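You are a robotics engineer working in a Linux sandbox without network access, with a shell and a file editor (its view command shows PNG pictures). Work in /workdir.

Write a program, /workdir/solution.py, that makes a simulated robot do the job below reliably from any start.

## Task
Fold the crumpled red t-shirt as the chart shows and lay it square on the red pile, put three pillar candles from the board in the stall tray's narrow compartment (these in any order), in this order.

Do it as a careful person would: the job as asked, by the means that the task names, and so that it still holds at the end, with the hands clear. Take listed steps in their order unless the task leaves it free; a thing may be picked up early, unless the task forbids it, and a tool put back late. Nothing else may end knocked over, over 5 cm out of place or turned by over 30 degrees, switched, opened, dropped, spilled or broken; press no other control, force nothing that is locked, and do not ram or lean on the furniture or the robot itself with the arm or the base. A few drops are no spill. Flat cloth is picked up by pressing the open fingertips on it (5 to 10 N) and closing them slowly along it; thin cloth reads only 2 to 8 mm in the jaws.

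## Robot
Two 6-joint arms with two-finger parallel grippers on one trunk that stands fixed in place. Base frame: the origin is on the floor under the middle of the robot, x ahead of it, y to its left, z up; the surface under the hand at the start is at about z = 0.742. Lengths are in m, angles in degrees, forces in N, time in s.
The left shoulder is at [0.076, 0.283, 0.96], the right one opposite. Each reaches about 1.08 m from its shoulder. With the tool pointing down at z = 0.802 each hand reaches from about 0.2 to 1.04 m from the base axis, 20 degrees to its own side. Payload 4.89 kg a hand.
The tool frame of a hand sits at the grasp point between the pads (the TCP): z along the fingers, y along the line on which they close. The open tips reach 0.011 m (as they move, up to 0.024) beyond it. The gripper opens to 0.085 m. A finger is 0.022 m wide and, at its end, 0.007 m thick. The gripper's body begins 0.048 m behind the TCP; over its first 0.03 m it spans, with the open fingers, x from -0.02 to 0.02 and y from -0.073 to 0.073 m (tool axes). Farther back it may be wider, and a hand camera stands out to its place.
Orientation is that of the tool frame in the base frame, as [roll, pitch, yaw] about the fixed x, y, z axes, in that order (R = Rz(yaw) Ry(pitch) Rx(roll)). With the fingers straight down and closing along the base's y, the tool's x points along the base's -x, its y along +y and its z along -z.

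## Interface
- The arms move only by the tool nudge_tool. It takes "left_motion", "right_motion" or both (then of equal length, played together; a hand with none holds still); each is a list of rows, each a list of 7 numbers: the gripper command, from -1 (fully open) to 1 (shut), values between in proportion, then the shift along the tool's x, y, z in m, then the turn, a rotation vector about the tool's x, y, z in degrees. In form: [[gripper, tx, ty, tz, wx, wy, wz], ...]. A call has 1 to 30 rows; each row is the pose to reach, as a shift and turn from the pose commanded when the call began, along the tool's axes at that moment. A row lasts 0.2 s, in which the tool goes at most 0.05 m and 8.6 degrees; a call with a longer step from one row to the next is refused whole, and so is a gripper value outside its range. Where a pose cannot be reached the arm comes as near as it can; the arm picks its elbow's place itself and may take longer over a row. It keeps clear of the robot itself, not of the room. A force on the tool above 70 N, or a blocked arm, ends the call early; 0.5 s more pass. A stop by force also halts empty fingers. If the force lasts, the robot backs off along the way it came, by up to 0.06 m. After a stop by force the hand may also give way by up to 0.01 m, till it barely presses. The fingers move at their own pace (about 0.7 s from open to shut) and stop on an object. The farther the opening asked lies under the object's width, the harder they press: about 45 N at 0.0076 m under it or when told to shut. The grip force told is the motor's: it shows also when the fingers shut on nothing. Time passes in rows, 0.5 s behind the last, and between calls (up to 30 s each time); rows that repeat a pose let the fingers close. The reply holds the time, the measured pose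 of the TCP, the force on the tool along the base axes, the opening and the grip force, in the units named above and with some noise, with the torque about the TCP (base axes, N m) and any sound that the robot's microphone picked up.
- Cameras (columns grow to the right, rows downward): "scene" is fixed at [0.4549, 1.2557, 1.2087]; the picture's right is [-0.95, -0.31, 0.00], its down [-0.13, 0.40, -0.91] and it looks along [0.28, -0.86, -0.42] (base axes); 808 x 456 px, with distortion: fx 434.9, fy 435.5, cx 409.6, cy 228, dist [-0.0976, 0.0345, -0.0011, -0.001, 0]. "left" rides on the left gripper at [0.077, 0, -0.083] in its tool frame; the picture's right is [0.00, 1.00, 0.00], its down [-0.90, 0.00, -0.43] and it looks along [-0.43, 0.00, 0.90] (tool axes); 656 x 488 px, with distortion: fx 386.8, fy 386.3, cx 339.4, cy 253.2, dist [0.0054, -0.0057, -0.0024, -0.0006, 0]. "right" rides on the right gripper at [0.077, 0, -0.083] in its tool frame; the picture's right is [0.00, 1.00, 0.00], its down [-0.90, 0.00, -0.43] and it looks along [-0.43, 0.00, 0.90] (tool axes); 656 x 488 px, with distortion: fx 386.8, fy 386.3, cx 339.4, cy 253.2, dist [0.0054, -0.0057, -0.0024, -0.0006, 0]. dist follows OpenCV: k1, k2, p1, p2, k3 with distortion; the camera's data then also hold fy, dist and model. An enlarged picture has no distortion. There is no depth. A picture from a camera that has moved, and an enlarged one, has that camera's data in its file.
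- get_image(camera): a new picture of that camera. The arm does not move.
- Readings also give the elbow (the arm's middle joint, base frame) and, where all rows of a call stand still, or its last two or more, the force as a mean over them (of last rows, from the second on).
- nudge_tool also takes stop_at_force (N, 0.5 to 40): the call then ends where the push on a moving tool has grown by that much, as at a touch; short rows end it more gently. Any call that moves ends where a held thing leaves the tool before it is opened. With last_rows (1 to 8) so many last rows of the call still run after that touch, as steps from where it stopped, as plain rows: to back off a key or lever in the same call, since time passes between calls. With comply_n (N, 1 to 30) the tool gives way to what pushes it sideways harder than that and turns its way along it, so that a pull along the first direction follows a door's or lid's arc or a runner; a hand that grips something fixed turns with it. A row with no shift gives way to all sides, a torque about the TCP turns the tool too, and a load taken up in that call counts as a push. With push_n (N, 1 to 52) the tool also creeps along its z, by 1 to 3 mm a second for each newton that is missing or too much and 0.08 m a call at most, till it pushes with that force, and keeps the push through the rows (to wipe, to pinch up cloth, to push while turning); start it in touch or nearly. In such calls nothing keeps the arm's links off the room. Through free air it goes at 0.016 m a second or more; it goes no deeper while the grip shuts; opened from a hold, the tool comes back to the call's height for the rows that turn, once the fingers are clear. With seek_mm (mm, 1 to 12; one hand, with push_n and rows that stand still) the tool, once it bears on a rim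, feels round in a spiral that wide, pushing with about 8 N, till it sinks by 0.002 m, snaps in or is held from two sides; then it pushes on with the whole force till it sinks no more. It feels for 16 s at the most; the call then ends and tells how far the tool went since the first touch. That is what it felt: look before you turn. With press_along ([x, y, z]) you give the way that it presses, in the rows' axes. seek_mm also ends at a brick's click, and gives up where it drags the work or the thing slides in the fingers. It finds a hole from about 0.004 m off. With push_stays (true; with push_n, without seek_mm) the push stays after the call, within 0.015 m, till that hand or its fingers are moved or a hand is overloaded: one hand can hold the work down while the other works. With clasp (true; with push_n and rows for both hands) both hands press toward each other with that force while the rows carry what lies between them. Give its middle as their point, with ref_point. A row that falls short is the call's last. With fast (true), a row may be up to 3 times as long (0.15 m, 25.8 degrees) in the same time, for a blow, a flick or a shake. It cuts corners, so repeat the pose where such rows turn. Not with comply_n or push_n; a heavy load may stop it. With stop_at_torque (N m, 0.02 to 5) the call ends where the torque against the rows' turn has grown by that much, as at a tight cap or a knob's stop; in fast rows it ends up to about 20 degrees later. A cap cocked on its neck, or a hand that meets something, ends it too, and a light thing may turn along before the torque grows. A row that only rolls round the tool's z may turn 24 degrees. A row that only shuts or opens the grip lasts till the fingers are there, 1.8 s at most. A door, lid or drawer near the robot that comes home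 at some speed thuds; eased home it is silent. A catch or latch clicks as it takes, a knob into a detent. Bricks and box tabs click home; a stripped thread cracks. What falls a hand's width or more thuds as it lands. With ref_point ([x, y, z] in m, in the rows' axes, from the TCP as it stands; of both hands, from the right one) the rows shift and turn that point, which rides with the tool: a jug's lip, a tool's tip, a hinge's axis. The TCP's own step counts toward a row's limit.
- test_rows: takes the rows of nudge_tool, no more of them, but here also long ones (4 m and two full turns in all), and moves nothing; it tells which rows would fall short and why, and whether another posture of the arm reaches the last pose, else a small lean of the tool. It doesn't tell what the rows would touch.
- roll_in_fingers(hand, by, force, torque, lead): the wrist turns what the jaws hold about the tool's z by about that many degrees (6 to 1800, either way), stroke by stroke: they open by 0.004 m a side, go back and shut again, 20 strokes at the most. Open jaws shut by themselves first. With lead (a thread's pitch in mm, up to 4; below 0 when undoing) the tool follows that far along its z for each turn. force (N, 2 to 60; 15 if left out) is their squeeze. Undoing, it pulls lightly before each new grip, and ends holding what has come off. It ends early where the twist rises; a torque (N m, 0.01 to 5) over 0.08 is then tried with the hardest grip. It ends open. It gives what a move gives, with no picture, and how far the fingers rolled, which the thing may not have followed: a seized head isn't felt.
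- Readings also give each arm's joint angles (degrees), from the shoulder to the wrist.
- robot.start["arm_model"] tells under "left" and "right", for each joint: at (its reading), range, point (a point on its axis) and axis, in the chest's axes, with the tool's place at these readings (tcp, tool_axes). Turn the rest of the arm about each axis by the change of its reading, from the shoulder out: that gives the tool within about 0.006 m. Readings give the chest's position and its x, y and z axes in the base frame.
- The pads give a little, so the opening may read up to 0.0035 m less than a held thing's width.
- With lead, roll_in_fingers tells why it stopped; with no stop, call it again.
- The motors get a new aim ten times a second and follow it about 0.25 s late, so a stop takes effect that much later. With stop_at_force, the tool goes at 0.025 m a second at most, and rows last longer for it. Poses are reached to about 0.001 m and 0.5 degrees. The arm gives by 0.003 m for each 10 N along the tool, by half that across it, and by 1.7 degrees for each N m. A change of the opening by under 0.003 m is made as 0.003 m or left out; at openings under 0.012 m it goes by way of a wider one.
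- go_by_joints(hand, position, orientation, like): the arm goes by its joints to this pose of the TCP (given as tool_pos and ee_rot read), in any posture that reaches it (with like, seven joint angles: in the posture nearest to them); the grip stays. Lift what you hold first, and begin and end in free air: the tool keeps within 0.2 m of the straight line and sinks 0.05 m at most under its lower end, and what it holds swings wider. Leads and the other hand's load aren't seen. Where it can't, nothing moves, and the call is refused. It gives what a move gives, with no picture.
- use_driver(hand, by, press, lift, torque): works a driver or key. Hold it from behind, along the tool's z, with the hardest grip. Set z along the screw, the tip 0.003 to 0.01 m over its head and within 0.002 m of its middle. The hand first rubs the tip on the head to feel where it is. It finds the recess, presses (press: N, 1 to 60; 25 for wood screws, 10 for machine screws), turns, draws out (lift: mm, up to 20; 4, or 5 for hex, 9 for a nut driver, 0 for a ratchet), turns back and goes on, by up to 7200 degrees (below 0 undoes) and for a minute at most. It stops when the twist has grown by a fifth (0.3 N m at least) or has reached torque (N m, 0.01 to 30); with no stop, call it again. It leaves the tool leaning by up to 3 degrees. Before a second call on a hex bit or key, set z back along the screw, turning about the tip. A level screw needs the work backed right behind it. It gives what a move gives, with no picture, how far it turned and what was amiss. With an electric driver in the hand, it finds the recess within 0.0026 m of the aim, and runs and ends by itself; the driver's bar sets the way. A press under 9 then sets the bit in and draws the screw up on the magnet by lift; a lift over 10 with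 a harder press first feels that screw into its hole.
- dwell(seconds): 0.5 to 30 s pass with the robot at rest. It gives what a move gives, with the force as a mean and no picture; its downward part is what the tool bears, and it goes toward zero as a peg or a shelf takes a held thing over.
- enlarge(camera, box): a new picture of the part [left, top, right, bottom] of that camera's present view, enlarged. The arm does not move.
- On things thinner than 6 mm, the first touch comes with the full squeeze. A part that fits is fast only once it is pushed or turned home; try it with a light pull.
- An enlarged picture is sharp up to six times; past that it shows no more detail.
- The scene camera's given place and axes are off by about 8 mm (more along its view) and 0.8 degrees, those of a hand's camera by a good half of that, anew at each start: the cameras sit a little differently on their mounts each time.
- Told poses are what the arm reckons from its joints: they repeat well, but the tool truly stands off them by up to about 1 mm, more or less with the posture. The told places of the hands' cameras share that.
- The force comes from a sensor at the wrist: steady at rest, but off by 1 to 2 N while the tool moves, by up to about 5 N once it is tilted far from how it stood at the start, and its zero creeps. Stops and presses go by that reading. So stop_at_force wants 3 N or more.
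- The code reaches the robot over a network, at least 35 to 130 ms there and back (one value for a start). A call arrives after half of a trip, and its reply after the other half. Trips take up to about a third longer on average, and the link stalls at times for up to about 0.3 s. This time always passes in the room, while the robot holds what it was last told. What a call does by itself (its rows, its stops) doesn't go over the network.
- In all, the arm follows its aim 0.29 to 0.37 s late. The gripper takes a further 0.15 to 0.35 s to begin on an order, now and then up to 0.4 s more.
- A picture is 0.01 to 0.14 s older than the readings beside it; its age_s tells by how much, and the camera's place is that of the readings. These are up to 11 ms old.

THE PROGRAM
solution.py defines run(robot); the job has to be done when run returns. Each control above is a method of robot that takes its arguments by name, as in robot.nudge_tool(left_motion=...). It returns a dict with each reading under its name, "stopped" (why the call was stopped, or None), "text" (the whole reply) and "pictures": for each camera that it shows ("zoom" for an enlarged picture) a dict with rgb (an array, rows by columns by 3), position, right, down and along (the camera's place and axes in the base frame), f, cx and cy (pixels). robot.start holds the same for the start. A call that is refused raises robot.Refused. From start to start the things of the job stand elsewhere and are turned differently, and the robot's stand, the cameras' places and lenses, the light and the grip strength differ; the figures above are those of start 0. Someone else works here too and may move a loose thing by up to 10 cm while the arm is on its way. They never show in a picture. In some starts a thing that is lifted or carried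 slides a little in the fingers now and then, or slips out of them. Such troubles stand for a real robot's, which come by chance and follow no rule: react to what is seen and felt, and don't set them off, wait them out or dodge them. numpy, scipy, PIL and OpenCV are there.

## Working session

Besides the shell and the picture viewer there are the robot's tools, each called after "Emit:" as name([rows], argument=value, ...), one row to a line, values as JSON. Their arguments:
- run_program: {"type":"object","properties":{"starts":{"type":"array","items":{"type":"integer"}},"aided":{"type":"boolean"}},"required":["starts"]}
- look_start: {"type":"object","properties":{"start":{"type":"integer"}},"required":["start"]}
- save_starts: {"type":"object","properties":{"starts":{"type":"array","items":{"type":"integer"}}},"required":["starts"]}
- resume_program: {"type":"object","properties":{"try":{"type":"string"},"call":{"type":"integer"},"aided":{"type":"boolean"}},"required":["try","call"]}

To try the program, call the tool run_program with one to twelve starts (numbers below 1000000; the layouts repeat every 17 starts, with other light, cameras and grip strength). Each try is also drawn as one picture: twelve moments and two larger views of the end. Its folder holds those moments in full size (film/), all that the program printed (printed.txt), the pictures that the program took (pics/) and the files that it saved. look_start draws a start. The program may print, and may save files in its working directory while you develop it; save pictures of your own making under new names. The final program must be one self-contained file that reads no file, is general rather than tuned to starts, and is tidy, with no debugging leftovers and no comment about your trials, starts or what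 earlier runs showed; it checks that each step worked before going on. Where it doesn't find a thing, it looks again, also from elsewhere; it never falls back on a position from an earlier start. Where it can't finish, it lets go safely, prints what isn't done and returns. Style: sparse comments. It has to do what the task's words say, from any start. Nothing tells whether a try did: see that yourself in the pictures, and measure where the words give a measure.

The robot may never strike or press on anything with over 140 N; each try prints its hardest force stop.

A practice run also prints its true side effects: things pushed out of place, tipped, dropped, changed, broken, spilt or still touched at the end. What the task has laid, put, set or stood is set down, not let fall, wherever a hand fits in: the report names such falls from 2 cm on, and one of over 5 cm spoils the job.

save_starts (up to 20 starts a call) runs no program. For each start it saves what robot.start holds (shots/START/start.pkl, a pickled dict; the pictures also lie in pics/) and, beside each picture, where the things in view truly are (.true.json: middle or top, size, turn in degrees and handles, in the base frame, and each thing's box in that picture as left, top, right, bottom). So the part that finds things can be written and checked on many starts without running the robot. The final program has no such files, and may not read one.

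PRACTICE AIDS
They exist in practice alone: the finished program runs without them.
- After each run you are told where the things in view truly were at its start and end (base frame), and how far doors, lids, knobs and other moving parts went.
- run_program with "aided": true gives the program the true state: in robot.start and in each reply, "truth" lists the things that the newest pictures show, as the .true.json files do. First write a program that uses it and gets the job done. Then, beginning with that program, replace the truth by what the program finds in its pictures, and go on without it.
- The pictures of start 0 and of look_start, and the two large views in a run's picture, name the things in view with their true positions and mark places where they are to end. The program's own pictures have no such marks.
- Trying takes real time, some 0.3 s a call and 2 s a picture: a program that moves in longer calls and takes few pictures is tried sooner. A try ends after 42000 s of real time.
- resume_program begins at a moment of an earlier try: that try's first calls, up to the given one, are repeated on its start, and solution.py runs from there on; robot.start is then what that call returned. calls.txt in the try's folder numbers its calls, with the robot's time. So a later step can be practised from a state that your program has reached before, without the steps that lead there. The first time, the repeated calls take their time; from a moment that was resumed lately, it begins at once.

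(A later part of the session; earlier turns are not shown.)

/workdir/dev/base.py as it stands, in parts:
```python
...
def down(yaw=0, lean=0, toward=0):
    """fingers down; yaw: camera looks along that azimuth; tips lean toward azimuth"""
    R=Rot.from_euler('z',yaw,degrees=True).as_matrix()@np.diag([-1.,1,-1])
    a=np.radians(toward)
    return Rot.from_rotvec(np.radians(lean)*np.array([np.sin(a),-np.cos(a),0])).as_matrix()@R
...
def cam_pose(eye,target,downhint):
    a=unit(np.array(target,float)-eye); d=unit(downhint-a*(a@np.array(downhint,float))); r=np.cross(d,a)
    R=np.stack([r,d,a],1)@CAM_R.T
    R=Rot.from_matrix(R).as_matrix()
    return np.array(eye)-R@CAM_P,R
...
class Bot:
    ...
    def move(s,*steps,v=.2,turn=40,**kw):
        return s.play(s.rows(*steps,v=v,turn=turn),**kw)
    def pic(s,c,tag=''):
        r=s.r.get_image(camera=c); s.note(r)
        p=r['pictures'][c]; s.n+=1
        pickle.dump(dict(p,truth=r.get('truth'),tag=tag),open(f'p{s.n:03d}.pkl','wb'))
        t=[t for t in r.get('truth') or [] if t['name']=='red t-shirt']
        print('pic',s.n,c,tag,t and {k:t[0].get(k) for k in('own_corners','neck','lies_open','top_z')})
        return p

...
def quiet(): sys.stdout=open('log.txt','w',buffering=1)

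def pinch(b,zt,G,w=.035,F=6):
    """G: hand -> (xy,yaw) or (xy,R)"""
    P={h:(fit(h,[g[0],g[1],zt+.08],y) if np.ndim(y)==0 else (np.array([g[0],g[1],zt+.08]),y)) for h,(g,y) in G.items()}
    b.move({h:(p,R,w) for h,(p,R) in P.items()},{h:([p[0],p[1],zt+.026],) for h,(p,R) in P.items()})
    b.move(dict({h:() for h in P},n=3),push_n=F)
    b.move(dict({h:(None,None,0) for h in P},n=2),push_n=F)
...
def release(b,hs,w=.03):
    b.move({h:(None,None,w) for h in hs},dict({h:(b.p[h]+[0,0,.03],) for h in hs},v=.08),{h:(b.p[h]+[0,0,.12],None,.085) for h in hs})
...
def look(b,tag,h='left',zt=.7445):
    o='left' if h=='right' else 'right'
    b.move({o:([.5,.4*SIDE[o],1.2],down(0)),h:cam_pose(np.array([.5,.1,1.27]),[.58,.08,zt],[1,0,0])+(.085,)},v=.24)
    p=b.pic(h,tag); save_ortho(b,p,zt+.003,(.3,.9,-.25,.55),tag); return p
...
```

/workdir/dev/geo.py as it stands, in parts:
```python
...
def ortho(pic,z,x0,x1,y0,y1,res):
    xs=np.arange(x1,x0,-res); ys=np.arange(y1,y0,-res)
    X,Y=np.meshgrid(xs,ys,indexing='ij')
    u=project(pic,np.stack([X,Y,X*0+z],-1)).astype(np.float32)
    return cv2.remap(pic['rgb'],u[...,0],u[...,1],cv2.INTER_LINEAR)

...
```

View /tmp/a.png

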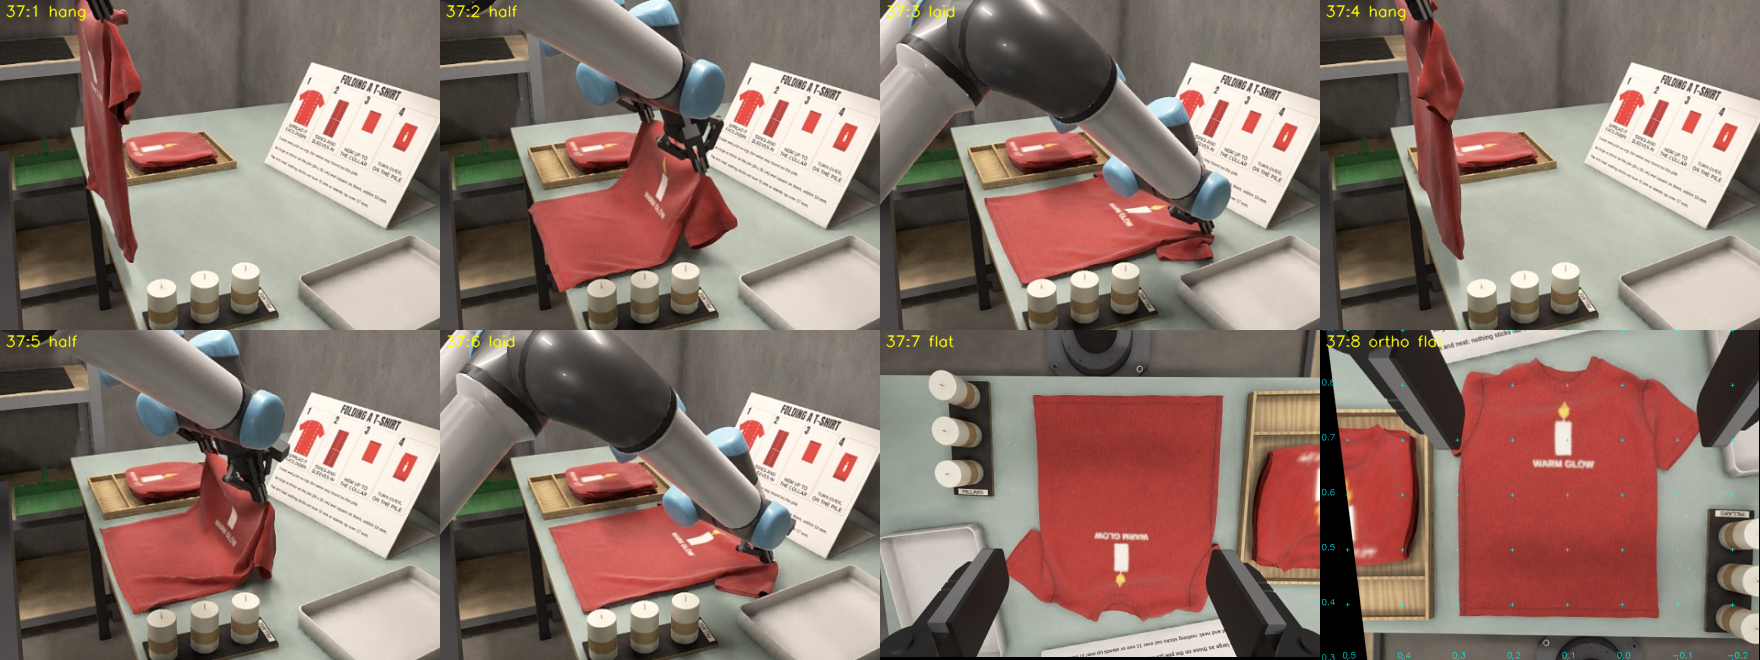

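```bash
cd /workdir && ls && ls runs && cat dev/base.py && cat dev/geo.py && cat dev/sheet.py
```

```text
dev
pics
runs
shots
solution.py
start0
002_start0
003_start3
004_start3
005_start20
005_start3
005_start37
006_start20
006_start3
006_start37
007_start37
008_start37
009_start37
010_start37
011_start37
012_start37
013_start37
014_start37
015_start37
import time, pickle
import numpy as np, cv2
from scipy.spatial.transform import Rotation as Rot
from geo import *
np.set_printoptions(precision=3, suppress=True, linewidth=200)
HANDS=('left','right')
UP=np.array([0,0,1.])
BASE={'left':np.array([.06,.42,.96]),'right':np.array([.06,-.42,.96])}
def unit(v):
    v=np.asarray(v,float); return v/(np.linalg.norm(v)+1e-12)
def down(yaw=0, lean=0, toward=0):
    """fingers down; yaw: camera looks along that azimuth; tips lean toward azimuth"""
    R=Rot.from_euler('z',yaw,degrees=True).as_matrix()@np.diag([-1.,1,-1])
    a=np.radians(toward)
    return Rot.from_rotvec(np.radians(lean)*np.array([np.sin(a),-np.cos(a),0])).as_matrix()@R
CAM_P=np.array([.077,0,-.083]); CAM_R=np.array([[0,1,0],[-.9033,0,-.4289],[-.4289,0,.9033]]).T
def cam_pose(eye,target,downhint):
    a=unit(np.array(target,float)-eye); d=unit(downhint-a*(a@np.array(downhint,float))); r=np.cross(d,a)
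    R=np.stack([r,d,a],1)@CAM_R.T
    R=Rot.from_matrix(R).as_matrix()
    return np.array(eye)-R@CAM_P,R
def gcmd(w): return float(np.clip(1-2*w/.085,-1,1))
class Bot:
    def __init__(s,robot):
        s.r=robot; s.last=robot.start
        if 'left_tool_pos' not in s.last: s.last=robot.dwell(seconds=.5)
        s.p={}; s.R={}; s.w={}
        for h in HANDS:
            s.sync(h); s.w[h]=0 if s.last[h+'_finger_force']>5 else s.last[h+'_gripper_width']
        s.n=0; s.t0=time.time(); s.truth={}
        s.note(robot.start)
    def note(s,r):
        for t in r.get('truth') or []: s.truth[t['name']]=t
    def sync(s,h):
        s.p[h]=np.array(s.last[h+'_tool_pos']); s.R[h]=Rot.from_euler('xyz',s.last[h+'_ee_rot'],degrees=True).as_matrix()
    def pos(s,h): return np.array(s.last[h+'_tool_pos'])
    def say(s,tag,hs=HANDS):
        L=s.last
        print(f"[{tag}] t={L['time']} real={time.time()-s.t0:.0f} stop={L['stopped']}", *[f"{h[0]}: p={L[h+'_tool_pos']} F={L.get(h+'_mean force',L[h+'_ft_force'])} w={L[h+'_gripper_width']} g={L[h+'_finger_force']}" for h in hs], [l for l in L['text'].split('\n') if not l.startswith(('time','left_','right_','chest','left joints','right joints'))],flush=True)
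    def play(s,tr,**kw):
        """tr: hand -> list of (p,R,w), one a row"""
        n=len(next(iter(tr.values())))
        for i in range(0,n,30):
            a={}
            for h,t in tr.items():
                a[h+'_motion']=[[gcmd(w),*map(float,s.R[h].T@(p-s.p[h])),*map(float,Rot.from_matrix(s.R[h].T@R).as_rotvec(degrees=True))] for p,R,w in t[i:i+30]]
            s.last=s.r.nudge_tool(**a,**kw)
            for h,t in tr.items():
                s.p[h],s.R[h],s.w[h]=t[i:i+30][-1]
                if s.last['stopped'] or 'push_n' in kw or np.linalg.norm(s.last[h+'_ft_force'])<4 or np.linalg.norm(s.p[h]-s.pos(h))>.01: s.sync(h)
            if s.last['stopped']: break
        s.say('move',tuple(tr))
        return s.last
    def rows(s,*steps,v=.2,turn=40):
        """steps: dict hand->(p,R,w) (None keeps); optional 'n' rows,'v'"""
        hs=[h for h in HANDS if any(h in st for st in steps)]
        cur={h:(s.p[h],s.R[h],s.w[h]) for h in hs}; tr={h:[] for h in hs}
        for st in steps:
            nx={h:tuple(c if x is None else x for c,x in zip(cur[h],(tuple(st.get(h,()))+(None,)*3)[:3])) for h in hs}
            nx={h:(np.array(x[0],float),x[1],x[2]) for h,x in nx.items()}
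            rv={h:Rot.from_matrix(cur[h][1].T@nx[h][1]).as_rotvec() for h in hs}
            n=max([st.get('n',1)]+[int(np.ceil(max(np.linalg.norm(nx[h][0]-cur[h][0])/(st.get('v',v)*.2),np.degrees(np.linalg.norm(rv[h]))/(turn*.2)))) for h in hs])
            for k in range(1,n+1):
                f=k/n
                for h in hs: tr[h].append((cur[h][0]+f*(nx[h][0]-cur[h][0]),cur[h][1]@Rot.from_rotvec(f*rv[h]).as_matrix(),nx[h][2]))
            cur=nx
        return tr
    def move(s,*steps,v=.2,turn=40,**kw):
        return s.play(s.rows(*steps,v=v,turn=turn),**kw)
    def pic(s,c,tag=''):
        r=s.r.get_image(camera=c); s.note(r)
        p=r['pictures'][c]; s.n+=1
        pickle.dump(dict(p,truth=r.get('truth'),tag=tag),open(f'p{s.n:03d}.pkl','wb'))
        t=[t for t in r.get('truth') or [] if t['name']=='red t-shirt']
        print('pic',s.n,c,tag,t and {k:t[0].get(k) for k in('own_corners','neck','lies_open','top_z')})
        return p

SIDE={'left':1.,'right':-1.}
def ik(h,p,R):
    p=np.asarray(p,float); z=R[...,2]; W=p-.242*z-BASE[h]
    rho=np.hypot(W[...,0],W[...,1])
    az=np.arctan2(W[...,1],W[...,0])+SIDE[h]*np.arcsin(np.clip(.134/rho,-1,1))
    n=np.stack([-np.sin(az),np.cos(az),0*az],-1); e=np.stack([np.cos(az),np.sin(az),0*az],-1)
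    u=np.cross(z,n); sn=np.linalg.norm(u,axis=-1); u=u/sn[...,None]
    w1=W-.1*u
    r=(w1*e).sum(-1); d=np.hypot(r,w1[...,2])
    q7=np.degrees(np.arctan2((u*R[...,1]).sum(-1),-(u*R[...,0]).sum(-1)))
    return dict(az=np.degrees(az),margin=.817-d,r=r,q7=q7,sn=sn,d=d)
def azim(v): return np.degrees(np.arctan2(v[1],v[0]))
def fit(h,p,yaw,lean0=0):
    for lean in range(lean0,80,5):
        R=down(yaw,lean,azim(np.array(p)-BASE[h]))
        if ik(h,p,R)['margin']>.012: break
    return np.array(p,float),R
def near(a,ref,per=180): return a+per*round((ref-a)/per)
import sys
def quiet(): sys.stdout=open('log.txt','w',buffering=1)

def pinch(b,zt,G,w=.035,F=6):
    """G: hand -> (xy,yaw) or (xy,R)"""
    P={h:(fit(h,[g[0],g[1],zt+.08],y) if np.ndim(y)==0 else (np.array([g[0],g[1],zt+.08]),y)) for h,(g,y) in G.items()}
    b.move({h:(p,R,w) for h,(p,R) in P.items()},{h:([p[0],p[1],zt+.026],) for h,(p,R) in P.items()})
    b.move(dict({h:() for h in P},n=3),push_n=F)
    b.move(dict({h:(None,None,0) for h in P},n=2),push_n=F)
def own(b): return np.array(b.truth['red t-shirt']['own_corners'])
def release(b,hs,w=.03):
    b.move({h:(None,None,w) for h in hs},dict({h:(b.p[h]+[0,0,.03],) for h in hs},v=.08),{h:(b.p[h]+[0,0,.12],None,.085) for h in hs})
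def top(b,c,zt,tag='top',h='right'):
    o='left' if h=='right' else 'right'
    b.move({o:([.5,.5*SIDE[o],1.0],down(0),.085),h:cam_pose(np.array([c[0]-.1,c[1]+.05*SIDE[h],1.24]),[c[0]+.02,c[1],zt],[1,0,0])+(.085,)},v=.24)
    return b.pic(h,tag)
def save_ortho(b,pic,z,box,tag,res=.001):
    b.n+=1
    pickle.dump(dict(rgb=ortho(pic,z,*box,res),tag='ortho '+tag,box=box),open(f'p{b.n:03d}.pkl','wb'))
def look(b,tag,h='left',zt=.7445):
    o='left' if h=='right' else 'right'
    b.move({o:([.5,.4*SIDE[o],1.2],down(0)),h:cam_pose(np.array([.5,.1,1.27]),[.58,.08,zt],[1,0,0])+(.085,)},v=.24)
    p=b.pic(h,tag); save_ortho(b,p,zt+.003,(.3,.9,-.25,.55),tag); return p
def redmask(rgb):
    f=rgb.astype(float); return ((f[...,0]>1.6*f[...,1])&(f[...,0]>1.6*f[...,2])&(f[...,0]>30)).astype(np.uint8)
def outline(p,zt,seed):
    o=ortho(p,zt+.003,.3,.9,-.25,.55,.001); m=redmask(o)
    cs=cv2.findContours(m,0,1)[0]
    cs=[np.stack([.9-c[:,0,1]*.001,.55-c[:,0,0]*.001],1) for c in cs if len(c)>200]
    return min(cs,key=lambda c:np.linalg.norm(c.mean(0)-seed))
import numpy as np, cv2
from scipy.spatial.transform import Rotation as Rot

def project(pic, P):
    P=np.asarray(P,float)
    d=P-pic['position']
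    z=d@pic['along']
    zz=np.where(z>1e-3,z,1e-3)
    x=d@pic['right']/zz; y=d@pic['down']/zz
    r2=x*x+y*y
    if 'dist' in pic:
        k1,k2,p1,p2,k3=pic['dist']
        k=1+r2*(k1+r2*(k2+r2*k3))
        x,y=x*k+2*p1*x*y+p2*(r2+2*x*x), y*k+p1*(r2+2*y*y)+2*p2*x*y
    u=np.stack([pic['f']*x+pic['cx'],pic.get('fy',pic['f'])*y+pic['cy']],-1)
    u[(z<=1e-3)|(r2>2.5)]=-1e4
    return u

def ortho(pic,z,x0,x1,y0,y1,res):
    xs=np.arange(x1,x0,-res); ys=np.arange(y1,y0,-res)
    X,Y=np.meshgrid(xs,ys,indexing='ij')
    u=project(pic,np.stack([X,Y,X*0+z],-1)).astype(np.float32)
    return cv2.remap(pic['rgb'],u[...,0],u[...,1],cv2.INTER_LINEAR)

def rays(pic,uv):
    uv=np.asarray(uv,float)
    K=np.array([[pic['f'],0,pic['cx']],[0,pic.get('fy',pic['f']),pic['cy']],[0,0,1]])
    xy=cv2.undistortPoints(uv.reshape(-1,1,2),K,np.asarray(pic.get('dist',np.zeros(5)),float)).reshape(uv.shape)
    return xy[...,:1]*pic['right']+xy[...,1:]*pic['down']+pic['along']
def onplane(pic,uv,z):
    d=rays(pic,uv)
    return pic['position']+d*((z-pic['position'][2])/d[...,2:])
import sys,glob,pickle,cv2,numpy as np,os,re
# sheet.py RUNPREFIX cols width [ids or tag regex]
runs=sorted(glob.glob(f'/workdir/runs/{sys.argv[1]}' + ('' if '_' in sys.argv[1] else '_*')),key=lambda r:int(r.split('start')[-1]))
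cols=int(sys.argv[2]); W=int(sys.argv[3]); H=W*3//4
sel=sys.argv[4:]
ims=[]
for run in runs:
  fs=sorted(glob.glob(run+'/p[0-9]*.pkl'))
  for j,f in enumerate(fs):
    p=pickle.load(open(f,'rb')); n=int(os.path.basename(f)[1:4])
    if sel and not any((int(s) in (n,j-len(fs))) if re.fullmatch(r'-?\d+',s) else re.search(s,p.get('tag','')) for s in sel): continue
    im=p['rgb'][:,:,::-1]
    if im.shape[1]==808 and 'CROP' in os.environ:
        x0,y0,x1,y1=map(int,os.environ['CROP'].split(',')); im=im[y0:y1,x0:x1]
    if 'box' in p:
        im=im.copy(); x0,x1,y0,y1=p['box']; r=(x1-x0)/im.shape[0]
        for x in np.arange(np.ceil(x0*10)/10,x1,.1):
            cv2.putText(im,'%.1f'%x,(2,int((x1-x)/r)),0,.5,(255,255,0),1)
            for y in np.arange(np.ceil(y0*10)/10,y1,.1):
                cv2.drawMarker(im,(int((y1-y)/r),int((x1-x)/r)),(255,255,0),0,7)
                cv2.putText(im,'%.1f'%y,(int((y1-y)/r)-10,im.shape[0]-4),0,.5,(255,255,0),1)
    k=min(W/im.shape[1],H/im.shape[0]); im=cv2.resize(im,None,fx=k,fy=k,interpolation=cv2.INTER_AREA)[:H,:W]
    c=np.zeros((H,W,3),np.uint8); c[:im.shape[0],:im.shape[1]]=im
    cv2.putText(c,run.split('start')[-1]+':'+str(n)+' '+p.get('tag',''),(5,16),0,.5,(0,255,255),1,cv2.LINE_AA); ims.append(c)
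while len(ims)%cols: ims.append(c*0)
cv2.imwrite('/tmp/a.png',np.vstack([np.hstack(ims[j:j+cols]) for j in range(0,len(ims),cols)]))
```

```bash
cd /workdir && cat solution.py && ls runs/015_start37 && cat runs/015_start37/calls.txt | tail -30
```

```text
import sys,os; sys.path.insert(0,'/workdir/dev')
from base import *
def run(robot):
    quiet()
    b=Bot(robot); zt=.7445
    gl=np.array([.777,.112+.14,0]); gr=np.array([.779,.112-.14,0])
    pinch(b,zt,{'right':(gr,90-15),'left':(gl,-90+15)},w=.03)
    if min(b.last[h+'_gripper_width'] for h in HANDS)<.0008: return
    L=np.linalg.norm(gr-gl)+.003; print('L',L)
    def both(x,z,lean=0,yc=.10,tw=15,**kw):
        d=np.array([0,L/2,0]); c=np.array([x,yc,z+zt+.024])
        return dict({'left':(c+d,down(-90+tw,lean,0)),'right':(c-d,down(90-tw,lean,0))},**kw)
    for tw in (15,-25):
        b.move(both(.6,.2,10,tw=tw),both(.4,.48,20,tw=tw),both(.35,.47,20,tw=tw),{'n':3})
        b.pic('scene','hang')
        b.move(both(.62,.18,20,tw=tw))
        b.pic('scene','half')
        b.move(both(.785,.012,25,tw=tw))
        b.pic('scene','laid')
    release(b,HANDS)
    look(b,'flat')
calls.txt
film
film.png
log.txt
p001.pkl
p002.pkl
p003.pkl
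p004.pkl
p005.pkl
p006.pkl
p007.pkl
p008.pkl
pics
printed.txt
solution.py
34 70.9 s get_image
35 75.0 s nudge_tool
36 76.3 s nudge_tool
37 82.2 s nudge_tool
38 87.7 s nudge_tool
39 87.8 s get_image
40 90.7 s nudge_tool
41 90.7 s get_image
42 92.8 s nudge_tool
43 96.0 s nudge_tool
44 99.1 s nudge_tool
45 99.1 s get_image
46 103.2 s nudge_tool
47 104.5 s nudge_tool
48 106.2 s nudge_tool
49 111.1 s nudge_tool
50 111.2 s get_image
51 114.1 s nudge_tool
52 114.2 s get_image
53 116.3 s nudge_tool
54 116.3 s get_image
55 121.2 s nudge_tool
56 121.3 s get_image
57 124.4 s nudge_tool
58 124.4 s get_image
59 126.3 s nudge_tool
60 126.4 s get_image
61 129.6 s nudge_tool
62 133.4 s nudge_tool
63 133.5 s get_image
```

View /workdir/runs/015_start37/film.png

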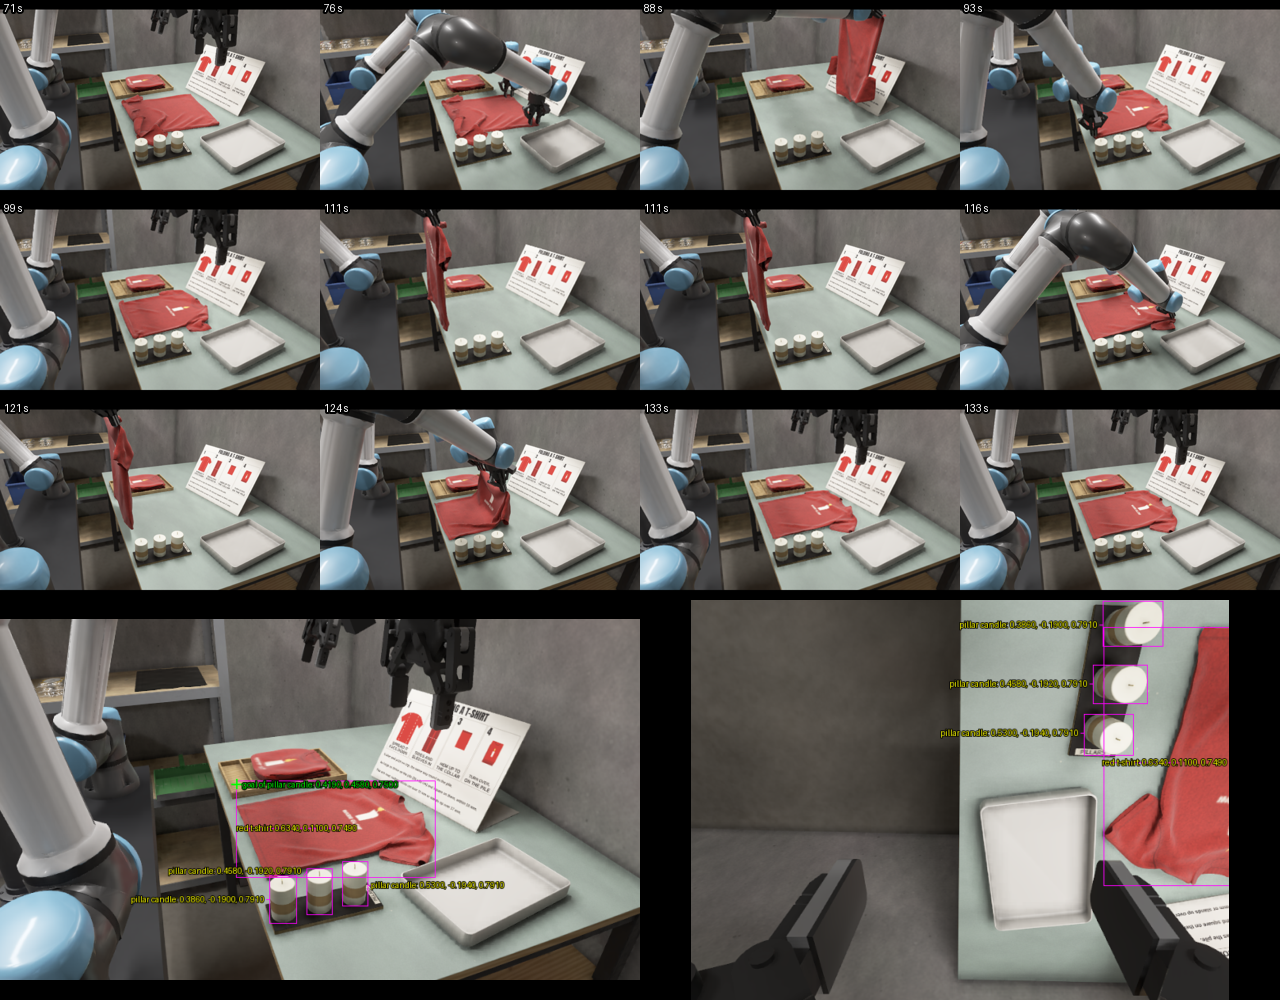

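```bash
cd /workdir && python3 dev/sheet.py 015 2 700 7 8 && ls shots/3 shots/3/pics && python3 -c "
import json
for t in json.load(open('shots/3/pics/000_scene.true.json')): print(t)
"
```

```text
shots/3:
pics
start.pkl

shots/3/pics:
000_left.json
000_left.png
000_left.true.json
000_right.json
000_right.png
000_right.true.json
000_scene.json
000_scene.png
000_scene.true.json
time_s
things
```

View /tmp/a.png

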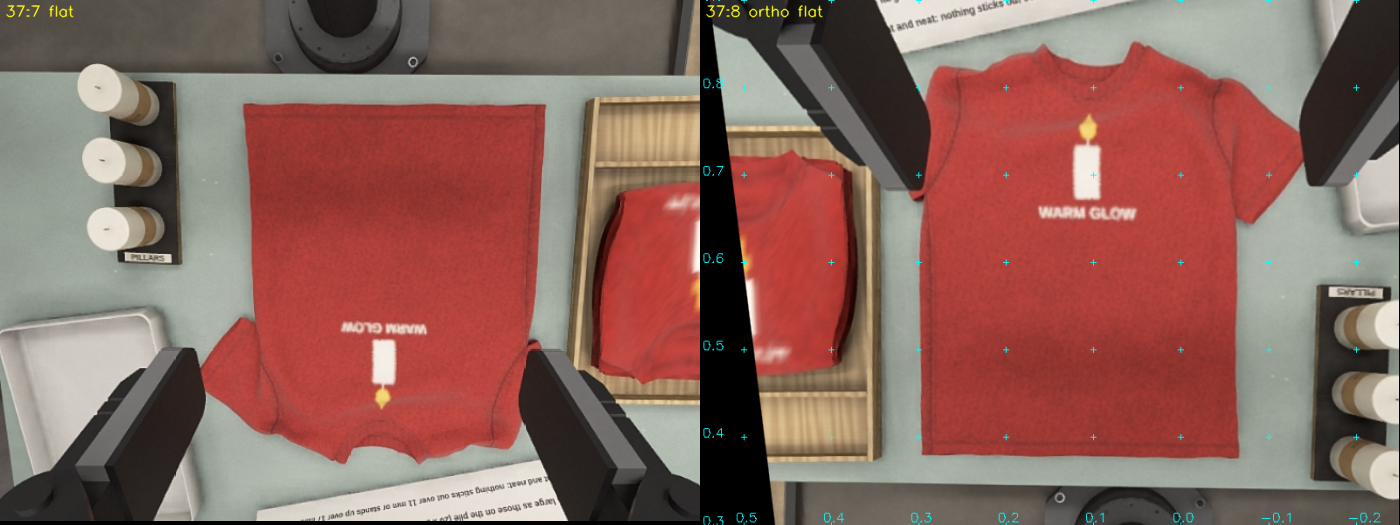

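```bash
cd /workdir && python3 -c "
import json
for t in json.load(open('shots/3/pics/000_scene.true.json'))['things']: print(t)
"
cat > /tmp/lay.py <<'E'
import sys,pickle,json,cv2,numpy as np
sys.path.insert(0,'/workdir/dev')
from geo import *
ims=[]
for s in range(17):
    st=pickle.load(open(f'/workdir/shots/{s}/start.pkl','rb'))
    res=.005
    o=ortho(st['pictures']['scene'],.745,0,1.5,-.95,.95,res)[:,:,::-1].copy()
    px=lambda p:(int((.95-p[1])/res),int((1.5-p[0])/res))
    for b,c in(((.06,.42),(0,255,0)),((.06,-.42),(255,255,0))):
        for r in(.927,1.04): cv2.circle(o,px(b),int(r/res),c,1)
    cv2.putText(o,str(s),(5,20),0,.7,(0,255,255),2)
    ims.append(o)
while len(ims)%4: ims.append(o*0)
cv2.imwrite('/tmp/a.png',np.vstack([np.hstack(ims[j:j+4]) for j in range(0,len(ims),4)]))
E
python3 /tmp/lay.py
```

```text
{'name': 'red t-shirt', 'centre': [0.814, -0.25, 0.769], 'corners': [[0.69, -0.187, 0.749], [0.699, -0.323, 0.759], [0.838, -0.353, 0.747], [0.891, -0.174, 0.759]], 'top_z': 0.804, 'own_corners': [[0.799, -0.33, 0.747], [0.701, -0.188, 0.747], [0.83, -0.183, 0.747], [0.83, -0.269, 0.747]], 'lies_open': 0.19, 'neck': [0.832, -0.18, 0.748], 'box': [564, 264, 713, 365]}
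{'name': 'pillar candle', 'centre': [0.458, -0.192, 0.788], 'size': [0.047, 0.047, 0.075], 'yaw': 88.0, 'tilt': 0, 'foot_top_z': [0.751, 0.826], 'box': [433, 320, 470, 386]}
{'name': "stall tray's narrow compartment", 'top': [0.419, 0.458, 0.748], 'size': [0.232, 0.064], 'yaw': -89.0}
{'name': 'pillar candle', 'centre': [0.53, -0.194, 0.788], 'size': [0.047, 0.047, 0.075], 'yaw': 88.0, 'tilt': 0, 'foot_top_z': [0.751, 0.826], 'box': [475, 305, 511, 368]}
{'name': 'pillar candle', 'centre': [0.386, -0.19, 0.788], 'size': [0.047, 0.047, 0.075], 'yaw': 88.0, 'tilt': 0, 'foot_top_z': [0.751, 0.826], 'box': [386, 336, 423, 405]}
{'name': 'board', 'centre': [0.468, -0.192, 0.746], 'size': [0.08, 0.22, 0.009], 'yaw': 88.0, 'tilt': 0, 'foot_top_z': [0.742, 0.751], 'box': [372, 343, 536, 424]}
{'name': 'plastic tray', 'centre': [0.796, -0.266, 0.76], 'size': [0.205, 0.3, 0.036], 'yaw': -82.0, 'tilt': 0, 'foot_top_z': [0.742, 0.778], 'box': [542, 262, 747, 398]}
{'name': 'folded red t-shirt', 'centre': [0.594, 0.46, 0.779], 'size': [0.215, 0.244, 0.021], 'yaw': -89.0, 'tilt': 0, 'foot_top_z': [0.769, 0.789], 'box': [275, 189, 390, 228]}
```

View /tmp/a.png

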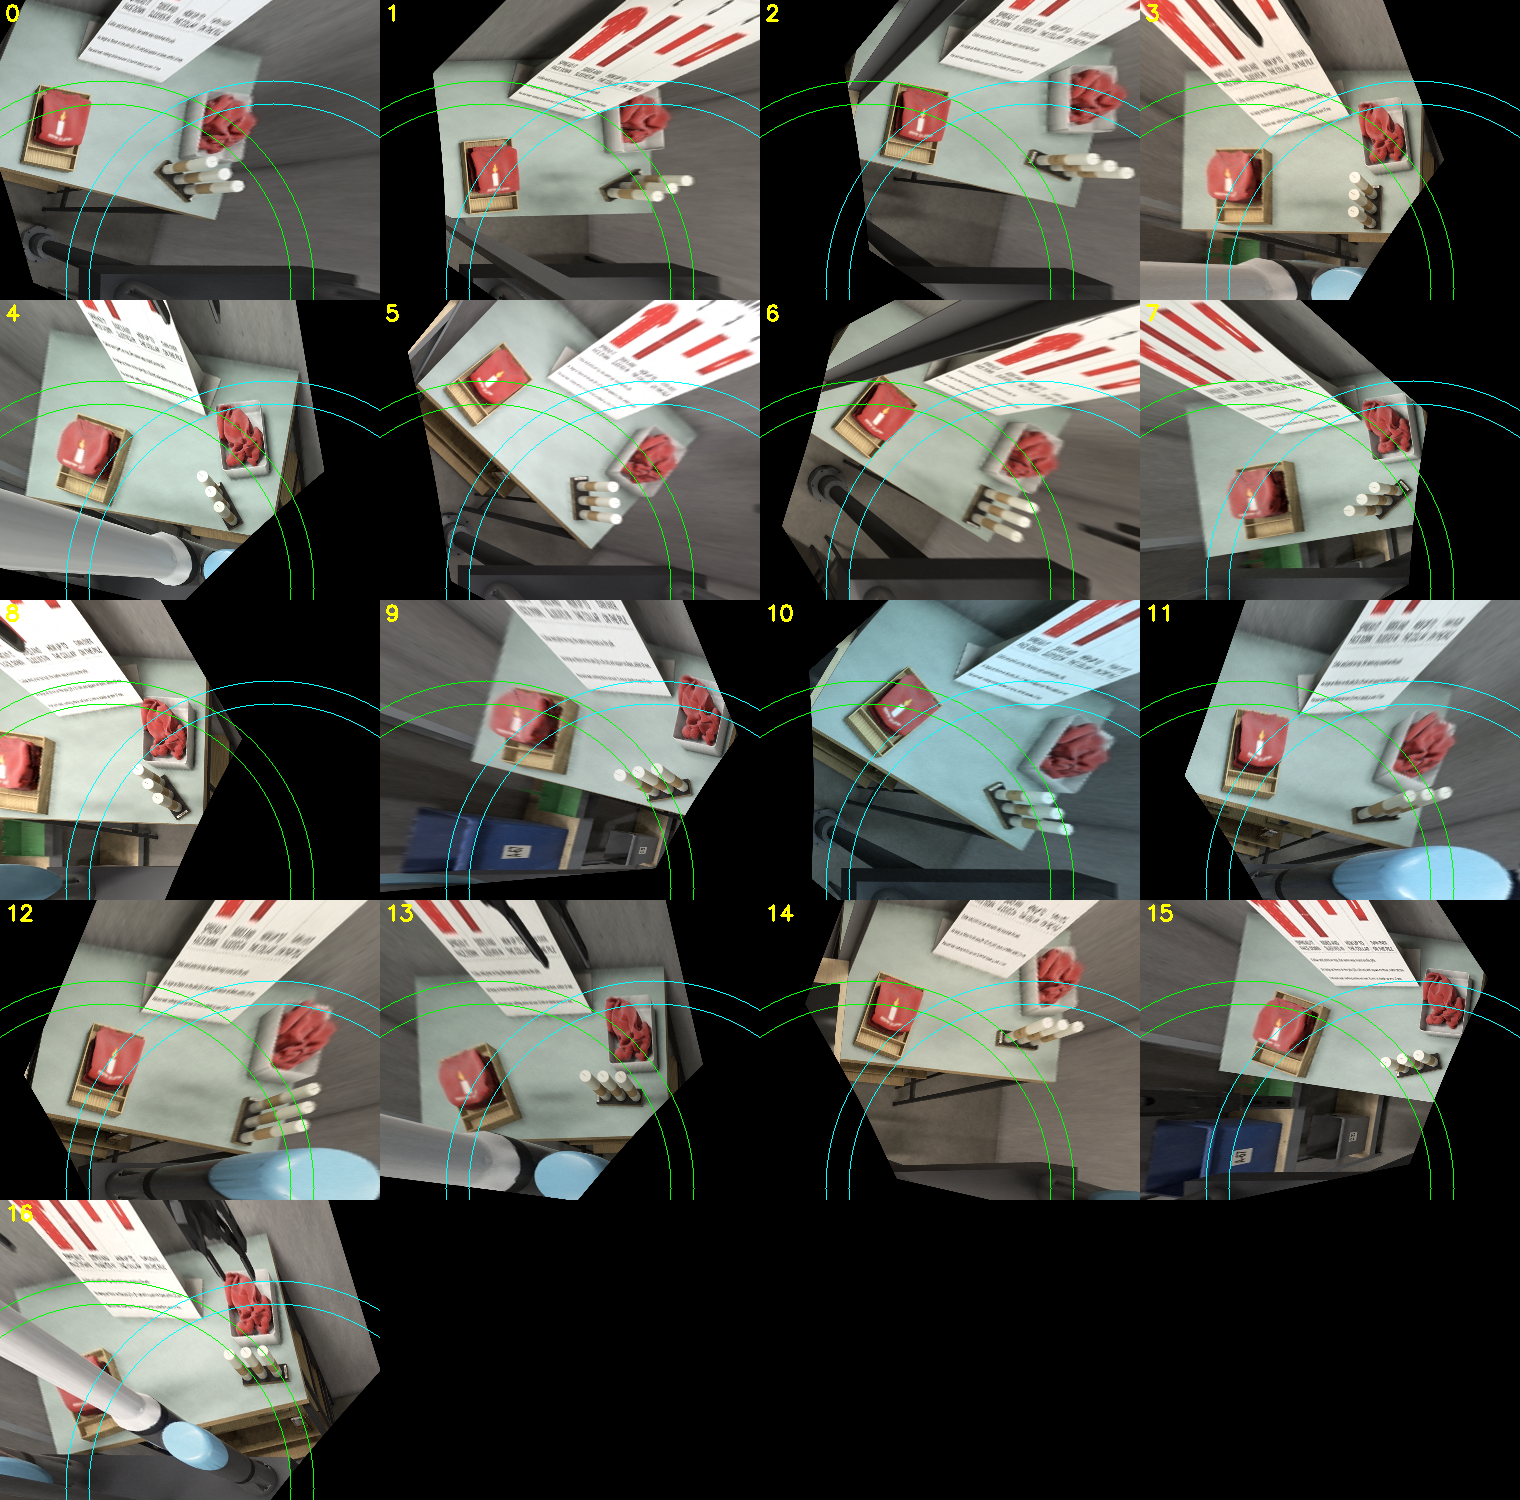

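```bash
cd /workdir && cat >> dev/base.py <<'E'

def arc(h,a,c,zt,yaw,H,lean0,lean1,toward,n=10,z1=.012):
    a=np.array(a[:2],float); c=np.array(c[:2],float); out=[]
    for k in range(1,n+1):
        t=k/n; f=(1-np.cos(np.pi*t))/2
        out.append({h:([*(a+f*(c-a)),zt+.024+H*np.sin(np.pi*t)+z1*f],down(yaw,lean0+(lean1-lean0)*t,toward))})
    return out
def zipsteps(*ls): return [{k:v for d in ds for k,v in d.items()} for ds in zip(*ls)]
def zoom(b,tag,box=(250,170,650,420)):
    p=b.r.enlarge(camera='scene',box=list(box))['pictures']['zoom']; b.n+=1
    pickle.dump(dict(p,tag=tag),open(f'p{b.n:03d}.pkl','wb'))
E
cat > solution.py <<'E'
import sys,os; sys.path.insert(0,'/workdir/dev')
from base import *
def run(robot):
    quiet()
    b=Bot(robot); zt=.7445
    b.move({'left':cam_pose(np.array([.55,.42,1.12]),[.6,.08,zt],[0.5,-1,0])})
    def fold(a,c,H,yaw=0,yaw1=None):
        pinch(b,zt,{'right':(a,yaw)},w=.03)
        b.pic('left','pinch')
        b.move(*arc('right',a,c,zt,yaw,H,0,35,-90))
        b.pic('left','over')
        release(b,['right'])
        b.move({'right':([.55,-.3,1.05],down(0))})
        b.pic('left','rel')
    fold([.41,-.044],[.41,.068],.05)
    fold([.70,-.085],[.70,.105],.09,yaw=40)
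    look(b,'side')
E
```

```text
(no output)
```

Emit:
resume_program(try="015_start37", call=63, aided=true)

```text
start 37: the program ran to its end; ended at 170 s after 21 calls; force stops 0; side effects: none; picture: runs/016_start37/film.png
truly, at the start (base frame, m): red t-shirt middle [0.814, -0.25, 0.771], its own corners (two of the hem, then the upper outer ends) [[0.799, -0.33, 0.75], [0.701, -0.188, 0.75], [0.83, -0.183, 0.749], [0.83, -0.269, 0.749]], the middle of its top edge [0.832, -0.18, 0.75], 19% lying open; pillar candle middle [0.458, -0.192, 0.791], turned 88.0 degrees; stall tray's narrow compartment top [0.419, 0.458, 0.75], turned -89.0 degrees; pillar candle middle [0.53, -0.194, 0.791], turned 88.0 degrees; pillar candle middle [0.386, -0.19, 0.791], turned 88.0 degrees; folding chart middle [0.972, 0.158, 0.877], turned -77.0 degrees; plastic tray middle [0.796, -0.266, 0.762], turned -82.0 degrees; folded red t-shirt middle [0.594, 0.46, 0.781], turned -89.0 degrees; board middle [0.468, -0.192, 0.749], turned 88.0 degrees
truly, at the end (base frame, m): red t-shirt middle [0.629, 0.133, 0.752], its own corners (two of the hem, then the upper outer ends) [[0.379, 0.27, 0.749], [0.396, 0.055, 0.756], [0.692, 0.042, 0.762], [0.735, 0.261, 0.745]], the middle of its top edge [0.826, 0.103, 0.746], 68% lying open; pillar candle middle [0.458, -0.192, 0.791], turned 88.0 degrees; stall tray's narrow compartment top [0.419, 0.458, 0.75], turned -89.0 degrees; pillar candle middle [0.53, -0.194, 0.791], turned 88.0 degrees; pillar candle middle [0.386, -0.19, 0.791], turned 88.0 degrees
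```

```bash
cd /workdir && python3 dev/sheet.py 016 3 520 && cut -c1-200 runs/016_start37/log.txt
```

```text
[move] t=136.0 real=1 stop=None l: p=[0.5776, 0.3278, 1.0618] F=[0.5, -0.5, -0.6] w=0.0853 g=0.0 []
[move] t=139.9 real=5 stop=None r: p=[0.4095, -0.0427, 0.772] F=[0.0, -0.9, 0.5] w=0.0302 g=0.0 []
[move] t=141.2 real=13 stop=None r: p=[0.4097, -0.0428, 0.7703] F=[-0.92, -1.4, 4.92] w=0.0302 g=0.8 []
[move] t=144.1 real=35 stop=None r: p=[0.4102, -0.0431, 0.771] F=[-0.09, 0.72, 5.64] w=0.004 g=24.6 []
pic 1 left pinch {'own_corners': [[0.38, 0.271, 0.749], [0.384, -0.046, 0.747], [0.737, -0.14, 0.746], [0.736, 0.261, 0.745]], 'neck': [0.826, 0.103, 0.746], 'lies_open': 0.89, 'top_z': 0.774}
[move] t=146.8 real=57 stop=None r: p=[0.4097, 0.0684, 0.7776] F=[-0.3, 1.6, -0.6] w=0.0036 g=25.1 []
pic 2 left over {'own_corners': [[0.379, 0.27, 0.749], [0.384, 0.052, 0.759], [0.733, -0.138, 0.749], [0.735, 0.261, 0.745]], 'neck': [0.826, 0.103, 0.746], 'lies_open': 0.8, 'top_z': 0.774}
[move] t=149.9 real=68 stop=None r: p=[0.4101, 0.068, 0.898] F=[0.1, 1.9, -2.3] w=0.0853 g=0.0 []
[move] t=152.8 real=69 stop=None r: p=[0.5501, -0.3003, 1.0489] F=[-0.2, -0.7, -0.4] w=0.0853 g=0.0 []
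pic 3 left rel {'own_corners': [[0.379, 0.27, 0.749], [0.384, 0.056, 0.757], [0.733, -0.139, 0.749], [0.735, 0.261, 0.745]], 'neck': [0.826, 0.103, 0.746], 'lies_open': 0.81, 'top_z': 0.774}
[move] t=155.7 real=73 stop=None r: p=[0.7006, -0.0845, 0.7711] F=[-0.4, -0.5, 2.0] w=0.0295 g=0.0 []
[move] t=157.0 real=82 stop=None r: p=[0.7007, -0.0847, 0.7707] F=[-0.94, -0.65, 5.03] w=0.0295 g=0.5 []
[move] t=158.5 real=93 stop=None r: p=[0.7009, -0.0848, 0.7715] F=[1.39, -0.24, 6.17] w=0.0029 g=24.6 []
pic 4 left pinch {'own_corners': [[0.379, 0.27, 0.749], [0.393, 0.045, 0.757], [0.721, -0.131, 0.75], [0.735, 0.261, 0.745]], 'neck': [0.826, 0.103, 0.746], 'lies_open': 0.82, 'top_z': 0.775}
[move] t=161.3 real=119 stop=None r: p=[0.6978, 0.1029, 0.7857] F=[0.0, 2.0, -1.3] w=0.0029 g=24.6 ['right hand out of reach, approached as far as the arm can: row 10 (row 10: joint 3 at its end (1 is
pic 5 left over {'own_corners': [[0.379, 0.27, 0.749], [0.396, 0.055, 0.756], [0.692, 0.047, 0.764], [0.735, 0.261, 0.745]], 'neck': [0.826, 0.103, 0.746], 'lies_open': 0.67, 'top_z': 0.808}
[move] t=164.1 real=134 stop=None r: p=[0.6973, 0.1006, 0.8256] F=[0.1, 1.7, -1.1] w=0.0853 g=0.0 ['right hand out of reach, approached as far as the arm can: row 4 (row 4: joint 3 at its end (1 is at
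[move] t=167.5 real=136 stop=None r: p=[0.5501, -0.3, 1.0509] F=[-0.1, -0.6, -0.5] w=0.0853 g=0.0 []
pic 6 left rel {'own_corners': [[0.379, 0.27, 0.749], [0.396, 0.055, 0.756], [0.692, 0.042, 0.762], [0.735, 0.261, 0.745]], 'neck': [0.826, 0.103, 0.746], 'lies_open': 0.68, 'top_z': 0.805}
[move] t=170.3 real=138 stop=None l: p=[0.5488, 0.0957, 1.167] F=[0.4, 0.2, -0.4] w=0.0853 g=0.2 r: p=[0.5008, -0.3996, 1.2005] F=[0.2, -0.4, -0.3] w=0.0853 g=0.0 []
pic 7 left side {'own_corners': [[0.379, 0.27, 0.749], [0.396, 0.055, 0.756], [0.692, 0.042, 0.762], [0.735, 0.261, 0.745]], 'neck': [0.826, 0.103, 0.746], 'lies_open': 0.68, 'top_z': 0.805}
```

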